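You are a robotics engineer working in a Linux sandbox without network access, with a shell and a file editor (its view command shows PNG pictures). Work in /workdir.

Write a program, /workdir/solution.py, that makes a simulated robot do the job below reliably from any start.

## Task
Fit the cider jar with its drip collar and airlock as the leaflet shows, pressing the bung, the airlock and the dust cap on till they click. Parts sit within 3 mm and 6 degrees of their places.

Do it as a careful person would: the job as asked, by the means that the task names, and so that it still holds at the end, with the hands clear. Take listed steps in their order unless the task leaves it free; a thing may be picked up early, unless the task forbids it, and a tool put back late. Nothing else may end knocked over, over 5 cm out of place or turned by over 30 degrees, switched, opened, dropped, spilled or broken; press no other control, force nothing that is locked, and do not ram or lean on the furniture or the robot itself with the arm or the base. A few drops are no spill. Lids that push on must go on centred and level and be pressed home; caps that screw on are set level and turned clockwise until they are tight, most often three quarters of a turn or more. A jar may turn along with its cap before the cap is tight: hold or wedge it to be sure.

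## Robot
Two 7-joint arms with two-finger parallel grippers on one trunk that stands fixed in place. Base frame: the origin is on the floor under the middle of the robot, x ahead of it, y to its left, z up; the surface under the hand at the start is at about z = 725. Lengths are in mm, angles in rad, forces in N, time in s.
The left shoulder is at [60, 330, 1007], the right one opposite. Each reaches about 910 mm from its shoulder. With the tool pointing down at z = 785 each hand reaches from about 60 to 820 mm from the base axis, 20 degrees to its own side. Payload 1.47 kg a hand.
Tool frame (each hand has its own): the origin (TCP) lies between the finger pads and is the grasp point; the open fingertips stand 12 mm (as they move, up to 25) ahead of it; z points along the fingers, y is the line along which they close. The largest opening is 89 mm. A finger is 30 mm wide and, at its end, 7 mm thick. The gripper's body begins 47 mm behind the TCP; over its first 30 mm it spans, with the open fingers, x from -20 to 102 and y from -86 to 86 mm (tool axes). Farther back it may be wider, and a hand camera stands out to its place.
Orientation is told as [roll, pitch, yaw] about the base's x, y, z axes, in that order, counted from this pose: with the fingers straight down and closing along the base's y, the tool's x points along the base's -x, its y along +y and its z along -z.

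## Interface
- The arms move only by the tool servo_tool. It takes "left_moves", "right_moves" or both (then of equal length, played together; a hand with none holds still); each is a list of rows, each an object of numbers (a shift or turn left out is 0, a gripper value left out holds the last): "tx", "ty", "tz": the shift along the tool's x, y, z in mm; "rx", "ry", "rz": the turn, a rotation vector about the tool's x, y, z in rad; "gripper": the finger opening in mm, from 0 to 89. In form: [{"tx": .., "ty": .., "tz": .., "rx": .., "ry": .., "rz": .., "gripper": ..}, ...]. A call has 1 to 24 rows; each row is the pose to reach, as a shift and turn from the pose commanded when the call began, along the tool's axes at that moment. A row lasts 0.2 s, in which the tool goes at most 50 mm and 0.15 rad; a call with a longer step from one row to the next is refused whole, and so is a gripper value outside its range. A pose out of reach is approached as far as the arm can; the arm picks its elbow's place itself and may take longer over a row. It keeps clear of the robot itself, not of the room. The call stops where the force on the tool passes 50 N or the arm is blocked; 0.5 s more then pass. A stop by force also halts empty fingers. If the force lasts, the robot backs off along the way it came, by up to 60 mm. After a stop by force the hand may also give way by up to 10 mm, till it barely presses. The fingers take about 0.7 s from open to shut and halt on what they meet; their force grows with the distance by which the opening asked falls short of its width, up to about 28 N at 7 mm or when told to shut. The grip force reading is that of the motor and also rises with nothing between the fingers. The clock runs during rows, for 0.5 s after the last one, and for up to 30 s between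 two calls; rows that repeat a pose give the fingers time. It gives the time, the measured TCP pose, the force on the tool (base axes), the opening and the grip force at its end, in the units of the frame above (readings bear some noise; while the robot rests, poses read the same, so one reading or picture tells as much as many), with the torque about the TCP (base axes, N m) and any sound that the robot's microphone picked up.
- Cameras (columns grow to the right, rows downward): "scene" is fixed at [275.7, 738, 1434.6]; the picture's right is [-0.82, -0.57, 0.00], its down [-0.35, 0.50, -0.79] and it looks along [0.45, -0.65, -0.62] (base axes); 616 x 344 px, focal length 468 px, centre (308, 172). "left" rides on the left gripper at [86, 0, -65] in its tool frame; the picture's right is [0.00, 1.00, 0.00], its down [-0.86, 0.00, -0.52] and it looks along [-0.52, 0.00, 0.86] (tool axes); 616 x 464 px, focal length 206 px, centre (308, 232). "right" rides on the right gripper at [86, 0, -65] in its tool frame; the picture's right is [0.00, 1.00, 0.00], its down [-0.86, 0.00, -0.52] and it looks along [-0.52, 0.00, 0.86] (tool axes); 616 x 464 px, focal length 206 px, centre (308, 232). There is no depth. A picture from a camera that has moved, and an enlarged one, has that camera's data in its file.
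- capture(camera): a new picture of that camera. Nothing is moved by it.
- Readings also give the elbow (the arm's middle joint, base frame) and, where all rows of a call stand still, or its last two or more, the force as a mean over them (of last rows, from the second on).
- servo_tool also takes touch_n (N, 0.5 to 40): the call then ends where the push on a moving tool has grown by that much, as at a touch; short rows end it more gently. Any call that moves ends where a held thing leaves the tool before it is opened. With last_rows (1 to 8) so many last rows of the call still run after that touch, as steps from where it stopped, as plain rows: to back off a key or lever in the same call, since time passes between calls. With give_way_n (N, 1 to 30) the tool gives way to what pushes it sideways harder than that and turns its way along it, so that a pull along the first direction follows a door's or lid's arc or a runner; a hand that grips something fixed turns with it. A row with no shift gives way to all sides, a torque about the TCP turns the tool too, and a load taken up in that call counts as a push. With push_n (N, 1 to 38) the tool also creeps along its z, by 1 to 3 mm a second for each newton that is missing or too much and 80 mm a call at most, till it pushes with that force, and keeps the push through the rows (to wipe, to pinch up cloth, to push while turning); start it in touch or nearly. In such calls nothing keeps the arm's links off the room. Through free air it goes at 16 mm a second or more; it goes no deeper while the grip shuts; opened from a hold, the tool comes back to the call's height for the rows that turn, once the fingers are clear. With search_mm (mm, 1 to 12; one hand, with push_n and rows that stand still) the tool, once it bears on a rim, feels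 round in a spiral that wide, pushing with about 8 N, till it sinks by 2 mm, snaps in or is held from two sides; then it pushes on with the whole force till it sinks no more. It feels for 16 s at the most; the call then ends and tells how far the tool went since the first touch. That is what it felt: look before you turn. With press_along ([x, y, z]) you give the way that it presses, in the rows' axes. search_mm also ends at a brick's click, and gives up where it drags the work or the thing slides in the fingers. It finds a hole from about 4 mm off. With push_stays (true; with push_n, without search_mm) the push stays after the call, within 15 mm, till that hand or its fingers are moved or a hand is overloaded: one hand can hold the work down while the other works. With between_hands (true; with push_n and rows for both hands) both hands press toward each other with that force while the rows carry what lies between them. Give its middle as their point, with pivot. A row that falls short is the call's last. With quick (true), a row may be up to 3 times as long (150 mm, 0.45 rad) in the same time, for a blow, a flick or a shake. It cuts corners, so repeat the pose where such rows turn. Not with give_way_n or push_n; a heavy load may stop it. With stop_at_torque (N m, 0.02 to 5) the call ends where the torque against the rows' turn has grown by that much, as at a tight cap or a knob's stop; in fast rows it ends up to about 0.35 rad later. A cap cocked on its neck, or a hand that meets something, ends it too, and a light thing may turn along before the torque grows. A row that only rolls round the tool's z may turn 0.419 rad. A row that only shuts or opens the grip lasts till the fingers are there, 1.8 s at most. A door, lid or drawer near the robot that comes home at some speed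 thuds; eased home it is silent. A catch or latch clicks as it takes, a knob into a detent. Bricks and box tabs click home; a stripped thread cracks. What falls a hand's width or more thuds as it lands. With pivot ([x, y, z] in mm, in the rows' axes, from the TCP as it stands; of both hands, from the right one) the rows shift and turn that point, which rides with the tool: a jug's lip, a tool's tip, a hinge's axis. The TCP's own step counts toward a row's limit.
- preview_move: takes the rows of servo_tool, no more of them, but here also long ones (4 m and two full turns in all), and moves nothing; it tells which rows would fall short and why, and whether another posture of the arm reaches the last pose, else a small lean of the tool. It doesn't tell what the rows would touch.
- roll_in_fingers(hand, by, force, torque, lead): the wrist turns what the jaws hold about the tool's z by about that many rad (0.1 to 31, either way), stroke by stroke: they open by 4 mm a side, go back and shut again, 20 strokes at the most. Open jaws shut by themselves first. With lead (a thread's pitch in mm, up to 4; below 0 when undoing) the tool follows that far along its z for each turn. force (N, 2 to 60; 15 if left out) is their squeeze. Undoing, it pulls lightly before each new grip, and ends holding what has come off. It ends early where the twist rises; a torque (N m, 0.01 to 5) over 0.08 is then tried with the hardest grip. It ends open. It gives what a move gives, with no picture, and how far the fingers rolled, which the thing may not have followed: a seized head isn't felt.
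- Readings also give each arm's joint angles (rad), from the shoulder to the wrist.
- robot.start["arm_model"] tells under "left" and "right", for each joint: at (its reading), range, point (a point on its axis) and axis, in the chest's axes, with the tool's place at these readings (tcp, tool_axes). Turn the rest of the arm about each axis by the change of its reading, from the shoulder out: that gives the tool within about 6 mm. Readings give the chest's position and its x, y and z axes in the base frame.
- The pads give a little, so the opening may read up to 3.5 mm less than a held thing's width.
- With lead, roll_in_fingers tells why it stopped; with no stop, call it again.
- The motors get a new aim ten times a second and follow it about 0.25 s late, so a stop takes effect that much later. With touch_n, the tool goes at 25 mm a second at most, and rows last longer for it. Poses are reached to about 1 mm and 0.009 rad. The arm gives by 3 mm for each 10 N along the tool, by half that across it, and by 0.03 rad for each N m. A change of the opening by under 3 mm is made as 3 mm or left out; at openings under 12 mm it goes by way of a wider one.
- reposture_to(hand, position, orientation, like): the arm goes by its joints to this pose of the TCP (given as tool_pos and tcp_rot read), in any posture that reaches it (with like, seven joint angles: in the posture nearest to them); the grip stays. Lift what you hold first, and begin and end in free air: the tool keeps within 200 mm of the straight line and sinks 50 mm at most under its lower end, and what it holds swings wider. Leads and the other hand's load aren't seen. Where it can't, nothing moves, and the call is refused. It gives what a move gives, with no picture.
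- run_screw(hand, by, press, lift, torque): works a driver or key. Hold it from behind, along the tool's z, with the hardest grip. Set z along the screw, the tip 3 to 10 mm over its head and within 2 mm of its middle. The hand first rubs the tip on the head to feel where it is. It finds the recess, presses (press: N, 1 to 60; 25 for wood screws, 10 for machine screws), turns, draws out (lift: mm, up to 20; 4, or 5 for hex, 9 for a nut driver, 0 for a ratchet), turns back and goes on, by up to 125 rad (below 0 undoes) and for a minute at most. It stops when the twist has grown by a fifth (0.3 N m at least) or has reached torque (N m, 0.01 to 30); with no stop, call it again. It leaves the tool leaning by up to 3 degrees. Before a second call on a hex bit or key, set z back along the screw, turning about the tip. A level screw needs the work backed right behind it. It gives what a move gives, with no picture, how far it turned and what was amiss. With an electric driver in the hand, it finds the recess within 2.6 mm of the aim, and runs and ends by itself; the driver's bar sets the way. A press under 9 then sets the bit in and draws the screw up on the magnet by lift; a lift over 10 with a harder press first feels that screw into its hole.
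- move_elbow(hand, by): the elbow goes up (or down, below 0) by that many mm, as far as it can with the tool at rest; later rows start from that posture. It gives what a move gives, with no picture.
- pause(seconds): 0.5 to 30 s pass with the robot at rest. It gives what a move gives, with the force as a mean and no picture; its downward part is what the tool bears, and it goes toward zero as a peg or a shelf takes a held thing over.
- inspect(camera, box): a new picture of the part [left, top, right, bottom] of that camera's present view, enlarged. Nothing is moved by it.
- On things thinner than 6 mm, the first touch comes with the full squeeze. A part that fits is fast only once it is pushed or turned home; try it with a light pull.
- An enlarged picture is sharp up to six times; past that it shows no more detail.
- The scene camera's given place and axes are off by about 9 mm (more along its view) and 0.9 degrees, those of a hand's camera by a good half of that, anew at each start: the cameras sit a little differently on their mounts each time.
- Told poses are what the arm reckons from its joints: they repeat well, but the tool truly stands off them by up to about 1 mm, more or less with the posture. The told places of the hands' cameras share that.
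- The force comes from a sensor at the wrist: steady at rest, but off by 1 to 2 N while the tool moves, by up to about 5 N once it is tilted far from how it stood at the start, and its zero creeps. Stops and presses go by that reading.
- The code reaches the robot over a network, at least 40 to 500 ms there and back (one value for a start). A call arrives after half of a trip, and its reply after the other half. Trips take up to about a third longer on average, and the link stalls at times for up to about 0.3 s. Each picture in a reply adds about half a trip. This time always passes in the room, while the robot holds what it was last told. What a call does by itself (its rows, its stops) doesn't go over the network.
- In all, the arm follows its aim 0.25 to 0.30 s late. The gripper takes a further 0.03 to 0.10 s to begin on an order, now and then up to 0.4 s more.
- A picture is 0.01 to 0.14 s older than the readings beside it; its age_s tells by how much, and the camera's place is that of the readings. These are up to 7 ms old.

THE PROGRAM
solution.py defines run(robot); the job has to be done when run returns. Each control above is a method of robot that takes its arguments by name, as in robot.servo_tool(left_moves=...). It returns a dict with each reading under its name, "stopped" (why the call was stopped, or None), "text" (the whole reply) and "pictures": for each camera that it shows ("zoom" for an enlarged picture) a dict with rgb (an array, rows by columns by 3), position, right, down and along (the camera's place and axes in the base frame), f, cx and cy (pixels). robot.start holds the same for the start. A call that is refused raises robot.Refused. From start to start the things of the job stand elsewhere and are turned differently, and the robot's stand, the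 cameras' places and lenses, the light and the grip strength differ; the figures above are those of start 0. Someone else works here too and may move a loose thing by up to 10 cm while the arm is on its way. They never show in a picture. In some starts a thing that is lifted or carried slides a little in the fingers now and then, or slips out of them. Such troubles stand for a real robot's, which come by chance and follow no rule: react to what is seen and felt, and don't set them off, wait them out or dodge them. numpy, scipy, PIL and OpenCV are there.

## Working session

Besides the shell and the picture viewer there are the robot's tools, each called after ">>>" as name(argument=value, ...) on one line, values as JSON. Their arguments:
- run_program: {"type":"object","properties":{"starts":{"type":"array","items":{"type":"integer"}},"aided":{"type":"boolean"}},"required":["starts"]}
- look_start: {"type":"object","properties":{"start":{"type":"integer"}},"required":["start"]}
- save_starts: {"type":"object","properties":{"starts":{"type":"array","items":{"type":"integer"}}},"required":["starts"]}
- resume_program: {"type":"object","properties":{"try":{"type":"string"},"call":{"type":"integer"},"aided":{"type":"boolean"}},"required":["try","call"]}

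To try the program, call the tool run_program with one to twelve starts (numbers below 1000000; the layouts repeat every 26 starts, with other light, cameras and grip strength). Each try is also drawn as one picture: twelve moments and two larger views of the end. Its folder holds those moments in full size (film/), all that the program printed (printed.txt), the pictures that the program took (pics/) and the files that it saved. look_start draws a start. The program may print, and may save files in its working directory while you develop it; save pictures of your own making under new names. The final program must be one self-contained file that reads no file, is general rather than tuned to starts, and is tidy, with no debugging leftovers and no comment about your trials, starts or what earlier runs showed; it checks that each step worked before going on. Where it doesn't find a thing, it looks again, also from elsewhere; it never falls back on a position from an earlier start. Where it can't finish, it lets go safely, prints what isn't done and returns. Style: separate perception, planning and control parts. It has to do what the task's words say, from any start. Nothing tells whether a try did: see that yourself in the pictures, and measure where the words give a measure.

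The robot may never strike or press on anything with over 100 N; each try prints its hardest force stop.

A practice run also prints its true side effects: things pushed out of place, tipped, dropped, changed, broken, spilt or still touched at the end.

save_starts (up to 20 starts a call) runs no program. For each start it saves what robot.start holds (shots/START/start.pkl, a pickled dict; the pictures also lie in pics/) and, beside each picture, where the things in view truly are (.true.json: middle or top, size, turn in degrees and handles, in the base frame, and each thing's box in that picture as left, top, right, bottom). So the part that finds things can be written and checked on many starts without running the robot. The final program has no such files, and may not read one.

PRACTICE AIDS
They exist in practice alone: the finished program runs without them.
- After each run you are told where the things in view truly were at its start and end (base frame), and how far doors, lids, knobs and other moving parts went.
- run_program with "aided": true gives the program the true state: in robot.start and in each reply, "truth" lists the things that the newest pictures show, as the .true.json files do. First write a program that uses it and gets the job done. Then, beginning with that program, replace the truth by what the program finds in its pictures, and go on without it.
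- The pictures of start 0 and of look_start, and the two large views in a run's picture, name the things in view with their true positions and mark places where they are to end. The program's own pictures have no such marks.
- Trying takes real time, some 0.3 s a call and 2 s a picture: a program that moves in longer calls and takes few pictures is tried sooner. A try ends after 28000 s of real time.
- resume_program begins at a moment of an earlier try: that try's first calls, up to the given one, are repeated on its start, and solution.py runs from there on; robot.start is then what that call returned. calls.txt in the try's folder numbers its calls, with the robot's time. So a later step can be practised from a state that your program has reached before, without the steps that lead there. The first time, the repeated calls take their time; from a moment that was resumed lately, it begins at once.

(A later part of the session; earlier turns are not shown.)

```bash
cd /workdir; ls; ls runs dev dev/src; cat runs/007_start22/printed.txt | head -150
```

```text
dev
pics
runs
shots
solution.py
start0
dev:
a.png
arm1.py
b.png
ba.py
ba22.pkl
base0.py
exp1.py
fing.py
k0.py
load.py
m1.py
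mf.py
mont.py
rec.py
sc0.png
sc1.png
sc2.png
src
t1.py
t2.py
t3.py
t4.py
tab.py

dev/src:
a_geometry.py
b_fit.py

runs:
003_start0
004_start22
005_start22
006_start22
007_start22
3.8 [-0.03, -0.611, -0.061, 2.442, -0.012, 1.012, -0.075] [429.9, 363.5, 1050.3]
mount [-3.71 -0.84 -0.24] [ 0.1   0.01 -0.15] 0.8919611270558945
12.3 [-0.019, -0.613, -0.068, 2.443, -0.017, 1.009, -0.073] [429.9, -362.6, 1050.2]
mount [-2.07  5.1   4.53] [-0.06  0.08  0.35] 0.9337979549084552
===== drip collar
[0.002, 0.518, -0.021, 1.782, 0.014, 0.841, -0.014]
fit [633.63 339.21 733.37] 0.8109696045240173
l down [633.6, 339.0, 748.3] F [0.2, 0.0, 0.3] w 74.0 0.0 
l grip 50 [633.6, 338.9, 748.6] F [0.2, 0.2, 0.3] w 58.0 27.5 
l lift [634.2, 338.2, 807.7] F [0.3, 0.3, -0.1] w 58.0 27.4 
inhand [-0.02 -0.    0.39] [-0.01  0.06  0.  ] 0.84 359
l view [469.6, 111.7, 933.0] F [0.1, -0.1, 0.1] w 57.6 26.8 
[0.267, 0.019, 0.227, 2.122, -0.009, 1.002, 0.01]
target [521.97  83.12 890.53] 0.8813116357270854 269
inhand [ 0.03  0.   -0.03] [ 0.02 -0.02 -0.  ] 0.78 357
err [-0.03 -0.16  0.12]
l above [522.0, 82.7, 918.8] F [0.0, 0.0, -0.1] w 57.6 26.9 
err [-0.33 -0.06 -0.28]
l touch [522.0, 82.5, 886.7] F [0.1, 0.2, 0.6] w 57.6 27.2 {'stopped': "stopped in row 13 (left hand): the force on the tool changed by as much as was asked; the command
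depth 27.383073712894884
l grip 72 [521.9, 82.5, 886.7] F [-0.2, 0.3, 0.2] w 71.6 0.1 
   truth [('cider jar', [522.0, 83.0, 807.0], 0), ('drip collar', [522.0, 83.0, 871.0], 0)]
===== bung
[0.108, 0.408, 0.045, 1.881, -0.024, 0.852, 0.012]
fit [602.75 247.24 742.74] 0.898874366008663
l down [603.2, 246.6, 771.8] F [0.0, 0.1, 0.2] w 53.6 0.2 
l grip 29.3 [603.3, 246.7, 772.3] F [0.0, 0.0, 0.4] w 34.4 14.5 
l lift [602.2, 246.3, 831.7] F [-0.1, 0.3, -0.4] w 34.4 14.3 
inhand [-1.52  0.08  1.34] [-0.11 -0.51 -0.  ] 0.87 147
l view [469.4, 111.9, 957.8] F [0.0, 0.3, -0.2] w 34.4 15.6 
[0.272, -0.016, 0.218, 2.087, 0.002, 1.061, -0.007]
target [522.1   82.96 890.54] 0.906600631090355 269
inhand [ 2.49  1.94 -1.35] [-3.39  2.16 -0.03] 0.83 141
err [-0.25 -0.03  0.57]
l above [522.7, 82.0, 940.9] F [-0.1, -0.1, -0.2] w 36.8 22.0 
err [ 0.75  0.17 -0.63]
l touch [522.1, 81.7, 933.6] F [-0.1, 0.0, 0.5] w 36.8 21.6 {'stopped': "stopped in row 5 (left hand): the force on the tool changed by as much as was asked; the commande
depth 2.9304194561640315
l press [522.2, 81.6, 933.5] F [-1.1, 0.6, 3.6] w 36.8 22.3 
depth 3.0
l press [522.2, 81.5, 933.4] F [-2.9, 1.6, 7.2] w 36.8 21.8 
depth 3.1
l press [522.4, 81.5, 933.5] F [-3.2, 1.1, 9.6] w 36.8 21.3 
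depth 3.0
l press [522.4, 81.4, 933.5] F [-4.8, 2.0, 12.6] w 36.8 21.9 
depth 3.0
l press [522.4, 81.2, 933.4] F [-6.0, 2.5, 15.6] w 36.8 22.0 
depth 3.1
l press [522.5, 80.9, 933.0] F [-7.5, 3.3, 18.7] w 36.8 22.0 
depth 3.5
l press [522.8, 80.9, 932.7] F [-6.5, 2.3, 19.6] w 36.8 27.1 
depth 3.8
l press [523.1, 80.8, 933.0] F [-8.4, 3.2, 23.2] w 36.8 27.2 
depth 3.5
l press [523.4, 80.4, 932.3] F [-7.0, 3.6, 24.7] w 36.8 27.4 
depth 4.2
l press [523.8, 80.2, 929.9] F [-6.0, 2.6, 24.0] w 36.8 27.4 
depth 6.6
l press [524.5, 80.1, 928.3] F [-6.0, 2.7, 24.0] w 36.8 27.0 
depth 8.2
l press [523.5, 81.3, 924.9] F [-6.3, 3.6, 23.3] w 36.8 26.9 
depth 11.6
l press [524.2, 80.8, 924.8] F [-7.6, 4.3, 25.5] w 36.8 26.8 
depth 11.7
l press [523.4, 81.7, 921.9] F [-6.6, 4.3, 24.1] w 36.4 26.9 
depth 14.6
l ease [523.3, 81.6, 921.9] F [-3.2, 2.6, 17.9] w 36.4 26.5 
l grip 51.3 [522.8, 82.0, 922.0] F [0.0, 0.0, 0.1] w 51.2 0.0 
   truth [('cider jar', [523.0, 83.0, 807.0], 0), ('bung', [520.0, 85.0, 899.0], 42)]
===== airlock
[1.164, 0.637, -0.986, 1.922, 0.656, 0.946, 2.93]
fit [ 589.44 -172.95  742.89] 0.8073520018755554
r down [571.1, -173.7, 758.1] F [0.0, 0.1, 0.2] w 53.2 0.0 
r grip 29 [571.0, -173.7, 758.0] F [0.1, 0.1, 0.1] w 36.8 27.1 
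r lift [570.7, -173.2, 818.8] F [0.2, -0.1, -0.1] w 36.8 27.2 
inhand [-0.19  0.11 -0.34] [ 0.   -0.03 -0.11] 0.74 200
r  [530.3, -112.4, 1002.1] F [0.2, 0.5, 0.3] w 28.8 0.1 {'stopped': 'stopped in row 6 (right hand): the held thing left the tool; the commanded pose is now the measur
r view [521.8, 83.1, 983.7] F [-0.4, -0.5, 1.0] w 28.8 0.1 
[1.74, 1.382, -1.381, 2.29, 0.065, -1.271, 1.295]
target [523.91  81.86 909.42] 0.1563656536091463 131
inhand [ 4.6  -0.83 -4.76] [-0.02 -7.43  0.66] 0.23 178
err [-0.03  0.69  0.  ]
r above [510.9, 71.1, 968.4] F [-0.3, -0.5, 1.3] w 28.8 0.0 
err [ 0.27 -0.11  0.  ]
r touch [510.1, 70.9, 928.2] F [-0.3, -0.4, 1.3] w 28.8 0.0 
depth 35.195016259855265
r press [510.3, 71.5, 926.9] F [-0.4, 0.2, 3.3] w 28.8 0.6 
depth 36.5
r press [510.2, 71.8, 925.9] F [-0.5, 0.2, 4.7] w 28.8 0.5 
depth 37.5
r press [510.3, 71.7, 925.5] F [-1.1, 0.2, 8.3] w 28.8 0.9 
depth 37.9
r press [510.0, 72.4, 924.8] F [-1.4, 0.2, 9.3] w 28.8 0.4 
depth 38.6
r press [509.9, 72.6, 924.4] F [-1.9, -0.1, 12.3] w 29.2 0.3 
depth 39.0
r press [509.7, 72.7, 924.0] F [-2.2, 1.0, 13.7] w 29.2 0.8 
depth 39.4
r press [509.7, 72.7, 923.8] F [-2.7, 0.7, 16.7] w 29.2 0.8 
depth 39.6
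r press [509.6, 72.7, 923.6] F [-3.1, 0.4, 20.0] w 29.2 1.3 
depth 39.8
r press [509.5, 72.7, 923.4] F [-3.5, 0.2, 22.9] w 29.2 1.2 
depth 40.0
r press [509.4, 72.7, 923.2] F [-3.8, 0.0, 25.5] w 29.2 1.8 
depth 40.2
r press [508.6, 73.5, 922.0] F [-4.2, 1.3, 26.9] w 29.6 1.6 
depth 41.4
r press [508.5, 73.6, 921.3] F [-4.0, 1.2, 27.5] w 29.6 2.0 
depth 42.1
r press [508.1, 74.5, 920.3] F [-4.8, 1.1, 29.5] w 30.4 3.2 
depth 43.1
r press [508.1, 74.4, 920.1] F [-4.9, 1.3, 31.0] w 30.8 4.1 
depth 43.3
r ease [508.3, 74.6, 920.3] F [-3.6, 2.7, 22.5] w 30.8 4.8 
r grip 51 [508.0, 74.7, 920.8] F [-0.4, -0.4, 1.5] w 51.2 0.2 
   truth [('cider jar', [523.0, 83.0, 807.0], 0), ('airlock', [533.0, -72.0, 744.0], 90)]
===== float
[0.349, 0.892, 0.175, 1.229, -0.211, 0.586, 0.112]
fit [744.93  14.14 744.7 ] 0.9008035745645561
r down [746.5, 16.6, 782.3] F [0.2, -0.2, 0.5] w 41.2 0.2 
r grip 17 [746.5, 16.6, 782.3] F [0.2, -0.1, 0.5] w 24.8 27.4 
r lift [746.1, 15.9, 842.7] F [0.1, 0.1, 0.4] w 24.8 27.5 
inhand [-0.39 -0.08 -0.26] [0.15 0.09 0.07] 0.89 128
r view [482.0, 43.5, 1027.7] F [0.1, 0.0, 0.2] w 24.8 27.4 
[0.358, -0.019, 0.367, 2.054, 0.005, 0.656, -0.007]
target [518.9   81.82 951.97] 0.33505539354190494 110
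inhand [ 0.5   0.09 -0.14] [-0.13  1.66 -0.06] 0.94 125
err [-0.45 -0.24 -0.05]
r above [521.7, 85.2, 1014.5] F [0.1, 0.0, 0.3] w 24.8 27.2 
err [0.45 0.36 0.05]
r touch [521.3, 84.8, 983.9] F [-0.2, 0.1, 0.4] w 24.8 27.4 
depth 25.553667114616132
r grip 39 [521.4, 84.8, 984.0] F [-0.1, 0.1, 0.2] w 38.8 0.2 
   truth [('cider jar', [523.0, 83.0, 807.0], 0), ('float', [376.0, -39.0, 738.0], 90)]
===== dust cap
[0.358, 0.459, 0.098, 2.061, -0.148, 0.175, 0.113]
fit [608.23 -56.8  731.32] 0.8612709440321474
r down [610.5, -54.3, 754.8] F [0.1, -0.1, 0.5] w 60.0 0.1 
r grip 36 [610.5, -54.3, 754.9] F [0.2, -0.1, 0.5] w 43.6 27.2 
r lift [609.5, -54.5, 815.4] F [0.1, -0.1, 0.1] w 43.6 28.0 
inhand [-0.71  0.04  0.01] [-0.14  0.11 -0.07] 0.77 161
r view [481.7, 43.5, 1001.2] F [-0.1, -0.1, 0.2] w 43.6 27.8 
[0.421, 0.005, 0.302, 2.105, 0.012, 0.583, -0.014]
target [519.15  80.97 946.64] 0.3820661740119266 110
inhand [-0.07 -0.02  0.06] [ 0.11 -0.18  0.05] 0.83 160
err [ 0.06 -0.11  0.24]
r above [520.7, 83.9, 982.8] F [-0.1, -0.1, 0.3] w 43.6 27.7 
err [-0.04 -0.01  0.14]
r touch [520.4, 83.9, 957.8] F [-0.1, 0.0, 0.2] w 43.6 27.1 
```

```bash
cd /workdir; cat dev/src/a_geometry.py
```

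```text
"""Fit the cider jar with its drip collar, bung, airlock, float and dust cap.

Lengths are in mm, angles in rad and forces in N. Poses are 4 x 4 matrices in the base frame
unless a name says otherwise. The file has five parts: geometry, perception, planning, control
and the job itself.
"""
import itertools
import math
from dataclasses import dataclass
from functools import cached_property

import cv2
import numpy as np
from scipy.spatial.transform import Rotation

# ======================================================================================
# Geometry: poses, the shapes of the parts and the shape of the hand
# ======================================================================================

TABLE = 725.0
UP = np.array([0.0, 0.0, 1.0])
FINGERS_DOWN = np.diag([-1.0, 1.0, -1.0])
FULL_OPENING = 89.0


def unit(v):
    v = np.asarray(v, float)
    return v / (np.linalg.norm(v, axis=-1, keepdims=True) + 1e-12)


def heading(angle):
    return np.array([math.cos(angle), math.sin(angle), 0.0])


def bearing(v):
    return math.atan2(v[1], v[0])


def angle_between(a, b):
    return math.acos(np.clip(unit(a) @ unit(b), -1.0, 1.0))


def turn(vector):
    """The rotation matrix of a rotation vector."""
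    return cv2.Rodrigues(np.array(vector, float))[0]


def turn_vector(matrix):
    return Rotation.from_matrix(matrix).as_rotvec()


def pose(position=(0.0, 0.0, 0.0), axes=None):
    result = np.eye(4)
    result[:3, 3] = position
    if axes is not None:
        result[:3, :3] = axes
    return result


def inverse(frame):
    return pose(-frame[:3, :3].T @ frame[:3, 3], frame[:3, :3].T)


def shifted(frame, shift):
    return pose(frame[:3, 3] + shift, frame[:3, :3])


def raised(frame, height):
    return shifted(frame, height * UP)


def turned_about(pivot, vector):
    """The motion that turns things about a point."""
    axes = turn(vector)
    return pose(pivot - axes @ pivot, axes)


def apply(frame, points):
    return np.asarray(points, float) @ frame[:3, :3].T + frame[:3, 3]


def between(start, end, shares):
    """Poses on the straight way from one pose to another."""
    spin = turn_vector(start[:3, :3].T @ end[:3, :3])
    return [pose(start[:3, 3] + share * (end[:3, 3] - start[:3, 3]),
                 start[:3, :3] @ turn(share * spin)) for share in shares]


def gap(start, end):
    """The distance and the angle between two poses."""
    cosine = (np.trace(start[:3, :3].T @ end[:3, :3]) - 1) / 2
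    return np.linalg.norm(end[:3, 3] - start[:3, 3]), math.acos(np.clip(cosine, -1.0, 1.0))


def leaning(azimuth, tilt):
    """Tool axes with the fingers leaning toward an azimuth and the camera on that side."""
    out = heading(azimuth)
    x = math.sin(tilt) * UP + math.cos(tilt) * out
    z = math.sin(tilt) * out - math.cos(tilt) * UP
    return np.column_stack([x, np.cross(z, x), z])


@dataclass(frozen=True, eq=False)
class Shape:
    """A solid of revolution, the way up it stands on the finished jar."""
    name: str
    profile: tuple          # (radius, height) corners, counter-clockwise
    rings: tuple            # (radius, height) of the edges that show in a picture
    stripe: tuple = None    # (radius, height) of a dark line round it

    @cached_property
    def radius(self):
        return max(r for r, _ in self.profile)

    @cached_property
    def height(self):
        return max(z for _, z in self.profile)

    @cached_property
    def _section(self):
        image = np.zeros((int(10 * self.height) + 21, int(10 * self.radius) + 11), np.uint8)
        cv2.fillPoly(image, [np.round(10 * np.array(self.profile)).astype(np.int32) + (0, 10)], 1)
        return cv2.erode(image, np.ones((3, 3), np.uint8)).astype(bool)

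    def contains(self, r, z):
        rows, columns = self._section.shape
        return self._section[np.clip(10 * z + 10.5, 0, rows - 1).astype(int),
                             np.clip(10 * r + 0.5, 0, columns - 1).astype(int)]

    @cached_property
    def _distances(self):
        image = np.ones((int(2 * self.height) + 401, int(2 * self.radius) + 201), np.uint8)
        outer = [(0.0, 0.0)] + self.outside + [(0.0, self.height)]
        cv2.fillPoly(image, [np.round(2 * np.array(outer)).astype(np.int32) + (0, 200)], 0)
        return (cv2.distanceTransform(image, cv2.DIST_L2, 5)
                - cv2.distanceTransform(1 - image, cv2.DIST_L2, 5)) / 2

    def distance(self, r, z):
        """The distance to the solid with its hollows filled; it levels off at 100 mm."""
        rows, columns = self._distances.shape
        return self._distances[np.clip(2 * z + 200.5, 0, rows - 1).astype(int),
                               np.clip(2 * r + 0.5, 0, columns - 1).astype(int)]

    @cached_property
    def outside(self):
        """The corners of the outer wall, from the bottom up."""
        heights = [z for _, z in self.profile]
        first = len(heights) - 1 - heights[::-1].index(0) if heights[-1] else 1
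        return list(self.profile[first:heights.index(self.height) + 1])


JAR = Shape(
    "cider jar",
    ((0, 0), (72, 0), (76, 4), (76, 92), (73, 106), (65, 119), (52, 129), (37, 135.5), (22, 139),
     (22, 163.5), (20.5, 165), (17.9, 165), (16.4, 163.5), (16.4, 130), (0, 130)),
    rings=((22, 163.5), (20.5, 165), (17.9, 165), (16.4, 163.5)))
COLLAR = Shape(
    "drip collar",
    ((24, 0), (28, 0), (29, 1), (29, 15), (28, 16), (24, 16), (23, 15), (23, 1)),
    rings=((29, 1), (29, 15), (28, 16), (24, 16), (23, 15), (23, 1)))
BUNG = Shape(
    "bung",
    ((5.2, 0), (14.35, 0), (18.65, 34), (6.7, 34), (5.2, 32.5)),
    rings=((5.2, 0), (14.35, 0), (18.65, 34), (6.7, 34), (5.2, 32.5)))
AIRLOCK = Shape(
    "airlock",
    ((0, 0), (4, 0), (5, 2), (5, 30.3), (18.5, 30.3), (18.5, 85), (16.3, 85), (16.3, 33), (0, 33)),
    rings=((4, 0), (18.5, 30.3), (18.5, 85), (16.3, 85)),
    stripe=(18.6, 54.3))
FLOAT = Shape(
    "float",
    ((11, 0), (12.5, 0), (12.5, 38.5), (11, 40), (0, 40), (0, 38), (11, 38)),
    rings=((11, 0), (12.5, 0), (12.5, 38.5), (11, 40)))
CAP = Shape(
    "dust cap",
    ((19, 0), (22, 0), (22, 12.8), (20.8, 14), (0, 14), (0, 12), (19, 12)),
    rings=((19, 0), (22, 0), (22, 12.8), (20.8, 14)))
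PARTS = (COLLAR, BUNG, AIRLOCK, FLOAT, CAP)


@dataclass(frozen=True, eq=False)
class Body:
    """A shape somewhere: the middle of its lower end and the direction of its upper end."""
    shape: Shape
    foot: np.ndarray
    axis: np.ndarray

    def at(self, height):
        return self.foot + height * self.axis

    @property
    def centre(self):
        return self.at(self.shape.height / 2)

    @property
    def top(self):
        return self.at(self.shape.height)

    @property
    def tilt(self):
        return angle_between(self.axis, UP)

    def moved(self, motion):
        return Body(self.shape, apply(motion, self.foot), motion[:3, :3] @ self.axis)

    def polar(self, points):
        """The points' distances from the axis and their heights along it."""
        offset = points - self.foot
        z = offset @ self.axis
        return np.sqrt(np.maximum(np.einsum("...i,...i", offset, offset) - z * z, 0.0)), z

    def distance(self, points):
        return self.shape.distance(*self.polar(points))

    def circle(self, radius, height, count):
        """Points on a circle round the axis, and its tangents there."""
        a = unit(np.cross(self.axis, (0.31, 0.83, 0.46)))
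        b = np.cross(self.axis, a)
        angles = np.linspace(0, 2 * math.pi, count, endpoint=False)[:, None]
        return (self.at(height) + radius * (np.cos(angles) * a + np.sin(angles) * b),
                np.cos(angles) * b - np.sin(angles) * a)


def upright(shape, foot):
    return Body(shape, np.array(foot, float), UP)


def fingertip(opening):
    """How far the fingertips stand ahead of the TCP; the fingers swing on 55 mm links."""
    return math.sqrt(55.0 ** 2 - (opening / 2 - 8.9) ** 2) - 29.95


def finger_boxes(opening):
    """(lowest corner, highest corner) of the fingers and their links, in the tool frame."""
    tip, y = fingertip(opening), opening / 2
    one_side = [((-15.5, y, tip - 40), (15.5, y + 7, tip)),
                ((-9, y + 5, tip - 45), (9, y + 14, tip - 13)),
                ((-16, y + 3, tip - 62), (16, y + 26, tip - 38))]
    return one_side + [((x0, -y1, z0), (x1, -y0, z1)) for (x0, y0, z0), (x1, y1, z1) in one_side]


PALM = ((-22, -55, -100), (22, 55, -47))
CAMERA = pose((86, 0, -65), np.array([[0, 1, 0], [-0.8564, 0, -0.5163], [-0.5163, 0, 0.8564]]).T)
```

```bash
cd /workdir; cat dev/src/b_fit.py
```

```text
# ======================================================================================
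# Perception: camera views and the fitting of shapes to their edges
# ======================================================================================

@dataclass(frozen=True)
class Mount:
    """How a hand camera truly sits on its hand."""
    frame: np.ndarray
    zoom: float = 1.0


class View:
    """A picture and the camera that took it."""

    def __init__(self, picture, mount=None, opening=None):
        told = pose(picture["position"],
                    np.column_stack([picture["right"], picture["down"], picture["along"]]))
        self.tool = None if mount is None else told @ inverse(CAMERA)
        self.frame = told if mount is None else self.tool @ mount.frame
        self.eye = self.frame[:3, 3]
        self.f = picture["f"] * (1.0 if mount is None else mount.zoom)
        self.centre = np.array([picture["cx"], picture["cy"]]) - 0.5
        self.rgb = picture["rgb"]
        self.size = np.array(self.rgb.shape[1::-1])
        self.opening = opening

    def project(self, points):
        local = (points - self.eye) @ self.frame[:3, :3]
        return local[..., :2] / np.maximum(local[..., 2:], 1.0) * self.f + self.centre

    def onto_level(self, pixels, height):
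        """Where the rays through some pixels meet a level plane."""
        slopes = (np.asarray(pixels, float) - self.centre) / self.f
        rays = np.concatenate([slopes, np.ones_like(slopes[..., :1])], -1) @ self.frame[:3, :3].T
        return self.eye + rays * (height - self.eye[2]) / np.minimum(rays[..., 2:], -1e-3)

    def scale(self, point):
        """Pixels to a millimetre at a point."""
        return self.f / max((point - self.eye) @ self.frame[:3, 2], 1.0)

    def shows(self, pixels, border=4):
        return ((pixels >= border) & (pixels <= self.size - 1 - border)).all(-1)

    def look_up(self, image, pixels):
        index = np.clip(pixels + 0.5, 0, self.size - 1).astype(int)
        return image[index[..., 1], index[..., 0]]

    @cached_property
    def smooth(self):
        return cv2.GaussianBlur(self.rgb.astype(np.float32), (0, 0), 1.1)

    @cached_property
    def _edge_tensor(self):
        gx, gy = (cv2.Sobel(self.smooth, cv2.CV_32F, *order) / 8 for order in ((1, 0), (0, 1)))
        xx, xy, yy = (gx * gx).sum(-1), (gx * gy).sum(-1), (gy * gy).sum(-1)
        return np.dstack([xx - yy, 2 * xy]) / (np.sqrt(xx + yy)[..., None] + 4.0) ** 2

    def edge_field(self, blur):
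        """Edge strength and direction (as cosine and sine of the doubled angle), spread out."""
        return cv2.GaussianBlur(self._edge_tensor, (0, 0), max(blur, 0.6))

    def sample(self, pixels):
        return cv2.remap(self.smooth, pixels.astype(np.float32), None, cv2.INTER_LINEAR,
                         borderMode=cv2.BORDER_REPLICATE)


@dataclass(frozen=True)
class Edges:
    """Points where a picture should show an edge, or a dark line, along a tangent."""
    points: np.ndarray
    tangents: np.ndarray
    dark: np.ndarray

    def __getitem__(self, keep):
        return Edges(self.points[keep], self.tangents[keep], self.dark[keep])

    def moved(self, motion):
        return Edges(apply(motion, self.points), self.tangents @ motion[:3, :3].T, self.dark)

    def in_picture(self, view):
        """The pixels and the edge normals there."""
        pixels = view.project(self.points)
        along = unit(view.project(self.points + 0.1 * self.tangents) - pixels)
        return pixels, along[:, ::-1] * (1, -1)


def joined_edges(pieces):
    return Edges(np.vstack([points for points, _, _ in pieces]),
                 np.vstack([np.broadcast_to(unit(tangents), points.shape)
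                            for points, tangents, _ in pieces]),
                 np.concatenate([np.full(len(points), dark) for points, _, dark in pieces]))


def body_edges(body, eye):
    """A body's rings and the straight outlines of its walls, as seen from an eye."""
    shape = body.shape
    pieces = [(*body.circle(r, z, int(12 + 2.5 * r)), False) for r, z in shape.rings]
    if shape.stripe:
        pieces.append((*body.circle(*shape.stripe, 90), True))
    distance, level = body.polar(eye)
    toward = unit(eye - body.at(level))
    for (r0, z0), (r1, z1) in zip(shape.outside, shape.outside[1:]):
        if z1 - z0 < 8 or r0 > 40:
            continue
        cosine = (r0 + (r1 - r0) * (level - z0) / (z1 - z0)) / max(distance, 1e-3)
        if abs(cosine) > 0.97:
            continue
        for side in (1, -1):
            out = cosine * toward + side * math.sqrt(1 - cosine ** 2) * np.cross(body.axis, toward)
            low, high = body.at(z0) + r0 * out, body.at(z1) + r1 * out
            shares = np.linspace(0.08, 0.92, int((z1 - z0) / 1.6))[:, None]
            pieces.append((low + shares * (high - low), high - low, False))
    return joined_edges(pieces)


def hidden_by_bodies(points, eye, bodies):
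    rays = unit(eye - points)
    hidden = np.zeros(len(points), bool)
    for body in bodies:
        bound = math.hypot(body.shape.radius, body.shape.height / 2)
        nearest = np.einsum("ij,ij->i", body.centre - points, rays)
        miss = np.linalg.norm(points + nearest[:, None] * rays - body.centre, axis=1)
        near = np.flatnonzero((miss < bound) & (nearest > -bound) & ~hidden)
        steps = np.maximum(nearest[near, None] + np.linspace(-bound, bound, 90), 0.7)
        samples = points[near, None] + steps[..., None] * rays[near, None]
        hidden[near] = body.shape.contains(*body.polar(samples)).any(1)
    return hidden


def hidden_by_hand(points, eye, tool, opening):
    to_tool = inverse(tool)
    start = apply(to_tool, eye)
    rays = apply(to_tool, points) - start + 1e-9
    hidden = np.zeros(len(points), bool)
    for low, high in finger_boxes(opening) + [PALM]:
        a, b = (np.array(low) - 0.6 - start) / rays, (np.array(high) + 0.6 - start) / rays
        hidden |= np.minimum(a, b).max(1) < np.minimum(np.maximum(a, b).min(1), 1.0)
    return hidden


def visible_edges(view, bodies, others=()):
    """The edges of some bodies that neither they, the hand nor other bodies hide."""
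    pieces = [body_edges(body, view.eye) for body in bodies]
    edges = Edges(*(np.concatenate([getattr(piece, field) for piece in pieces])
                    for field in ("points", "tangents", "dark")))
    edges = edges[view.shows(view.project(edges.points))]
    if view.tool is not None:
        edges = edges[~hidden_by_hand(edges.points, view.eye, view.tool, view.opening)]
    return edges[~hidden_by_bodies(edges.points, view.eye, [*bodies, *others])]


def match_edges(view, edges, width):
    """The nearest strong edge across each model edge: pixels, normals, offsets and weights."""
    pixels, normals = edges.in_picture(view)
    steps = np.arange(-width - 0.5, width + 0.51, 0.25)
    colours = view.sample(pixels[:, None] + normals[:, None] * steps[:, None])
    strength = np.linalg.norm(colours[:, 4:] - colours[:, :-4], axis=-1)
    brightness = colours.mean(-1)[edges.dark]
    strength[edges.dark] = (brightness.max(1, keepdims=True) - brightness[:, 2:-2]) / 2
    steps = steps[2:-2]
    peaks = np.zeros_like(strength)
    inner = strength[:, 1:-1]
    peaks[:, 1:-1] = inner * ((inner >= strength[:, :-2]) & (inner >= strength[:, 2:]))
    best = (peaks / (peaks + 8) * np.exp(-0.5 * (steps / width) ** 2)).argmax(1)
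    found = peaks[np.arange(len(best)), best]
    return pixels, normals, steps[best], np.clip((found - 1.5) / 5, 0, 1)


@dataclass(frozen=True)
class Freedom:
    """One way in which a fit may move a model: a shift or a turn, up to some amount."""
    twist: np.ndarray
    reach: float
    step: float


def slide(direction, reach, step=1.0):
    return Freedom(np.concatenate([direction, np.zeros(3)]), reach, step)


def swing(direction, reach, step=0.04):
    return Freedom(np.concatenate([np.zeros(3), direction]), reach, step)


@dataclass(frozen=True)
class Fit:
    motion: np.ndarray
    support: float      # the share of the model's visible edges that the picture confirms
    count: int          # how many edge points were visible


class EdgeFitter:
    """Moves a model, by a grid search and then by least squares, onto the edges in some views.

    `edges_of(view, motion)` gives the model's visible edges after a motion.
    """

    def __init__(self, views, edges_of, pivot, freedoms):
        self.views, self.edges_of, self.pivot = views, edges_of, pivot
        self.twists = np.array([freedom.twist for freedom in freedoms])
        self.reach = np.array([freedom.reach for freedom in freedoms])
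        self.step = np.array([freedom.step for freedom in freedoms])

    def best(self, tries=4):
        fits = [self._refine(amounts) for amounts in self._search(tries)]
        return max(fits, key=lambda fit: fit.support, default=Fit(np.eye(4), 0.0, 0))

    def _motion(self, amounts):
        twist = amounts @ self.twists
        return shifted(turned_about(self.pivot, twist[3:]), twist[:3])

    def _search(self, tries):
        counts = (self.reach / self.step).astype(int)
        grid = np.array(list(itertools.product(*(range(-n, n + 1) for n in counts))))
        twists = (grid * self.step) @ self.twists
        turns = Rotation.from_rotvec(twists[:, 3:]).as_matrix().transpose(0, 2, 1)
        scores = np.zeros(len(grid))
        for view in self.views:
            edges = self.edges_of(view, np.eye(4))
            if len(edges.points) < 12:
                continue
            edges = edges[::1 + len(edges.points) // 200]
            nx, ny = edges.in_picture(view)[1].T
            direction = np.column_stack([nx * nx - ny * ny, 2 * nx * ny])
            field = view.edge_field(0.5 * self.step[0] * view.scale(self.pivot))
            for part in np.array_split(np.arange(len(grid)), 1 + len(grid) // 2000):
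                points = (edges.points - self.pivot) @ turns[part]
                pixels = view.project(points + (self.pivot + twists[part, :3])[:, None])
                agreement = (view.look_up(field, pixels) * direction).sum(-1)
                scores[part] += np.sqrt(np.maximum(agreement, 0)).sum(1)
        starts = []
        while len(starts) < tries and scores.max() > 0:
            cell = grid[scores.argmax()]
            starts.append(cell * self.step)
            scores[np.abs(grid - cell).max(1) <= 1] = 0
        return starts

    def _refine(self, amounts):
        for width in (1.0, 0.7, 0.45, 0.3):
            visible = [self.edges_of(view, self._motion(amounts)) for view in self.views]
            if sum(len(edges.points) for edges in visible) < 12:
                return Fit(self._motion(amounts), 0.0, 0)
            for _ in range(2):
                rows, errors, weights = self._linearise(visible, amounts, width)
                prior = np.diag(1 / self.reach ** 2)
                change = np.linalg.solve(rows.T @ (rows * weights[:, None]) + 4 * prior,
                                         rows.T @ (errors * weights) - 4 * prior @ amounts)
                step = self._motion(amounts + change) @ inverse(self._motion(amounts))
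                visible = [edges.moved(step) for edges in visible]
                amounts = amounts + change
        _, _, weights = self._linearise(visible, amounts, 0.3)
        return Fit(self._motion(amounts), float(weights.mean()), len(weights))

    def _linearise(self, visible, amounts, width):
        pivot = apply(self._motion(amounts), self.pivot)
        rows, errors, weights = [], [], []
        for view, edges in zip(self.views, visible):
            if not len(edges.points):
                continue
            span = max(width * view.scale(pivot), 2.5)
            pixels, normals, offsets, found = match_edges(view, edges, span)
            flow = self.twists[:, None, :3] + np.cross(self.twists[:, None, 3:], edges.points - pivot)
            rows.append(((view.project(edges.points + 1e-3 * flow) - pixels) * normals).sum(-1).T * 1e3)
            errors.append(offsets)
            weights.append(found / (1 + (offsets / (0.5 * span)) ** 2))
        return np.vstack(rows), np.concatenate(errors), np.concatenate(weights)


def fit_bodies(views, bodies, freedoms, others=(), pivot=None):
    """Fits bodies that move as one; gives them moved, and the fit."""
    def edges_of(view, motion):
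        return visible_edges(view, [body.moved(motion) for body in bodies], others)

    fit = EdgeFitter(views, edges_of, bodies[0].centre if pivot is None else pivot, freedoms).best()
    return [body.moved(fit.motion) for body in bodies], fit


def finger_edges(opening):
    """The outlines of the fingers that the hand's own camera sees, in the tool frame."""
    lines = (((-15.25, 0.05, -6), (-15.25, 0.05, -32), 20),
             ((-10, 0.05, -1.04), (10, 0.05, -1.04), 16),
             ((15.45, 7.04, -4), (15.45, 7.04, -14), 12),
             ((14.45, 3, -1.22), (14.45, 6, -1.22), 12),
             ((15.45, 3, -39.85), (15.45, 6, -39.85), 8))
    pieces = []
    for side, (start, end, count) in itertools.product((1, -1), lines):
        points = (np.linspace(start, end, count) + (0, opening / 2, fingertip(opening))) * (1, side, 1)
        pieces.append((points, points[1] - points[0], False))
    return joined_edges(pieces)


def calibrate_mount(pictures, openings):
    """Finds a hand camera's true place from pictures of its own fingers."""
    at_rest = dict(zip(("right", "down", "along", "position"), CAMERA[:3].T))

    def attempt(zoom, start, reach):
        views = [View({**picture, **at_rest}, Mount(start, zoom), opening)
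                 for picture, opening in zip(pictures, openings)]

        def edges_of(view, motion):
            edges = finger_edges(view.opening).moved(motion)
            return edges[view.shows(view.project(edges.points))]

        freedoms = ([slide(axis, reach) for axis in np.eye(3)]
                    + [swing(axis, 0.012) for axis in np.eye(3)])
        fit = EdgeFitter(views, edges_of, np.zeros(3), freedoms).best()
        return Mount(inverse(fit.motion) @ start, zoom), fit.support

    mount, _ = attempt(1.0, CAMERA, 11.0)
    return attempt(1.0, mount.frame, 0.9)
```

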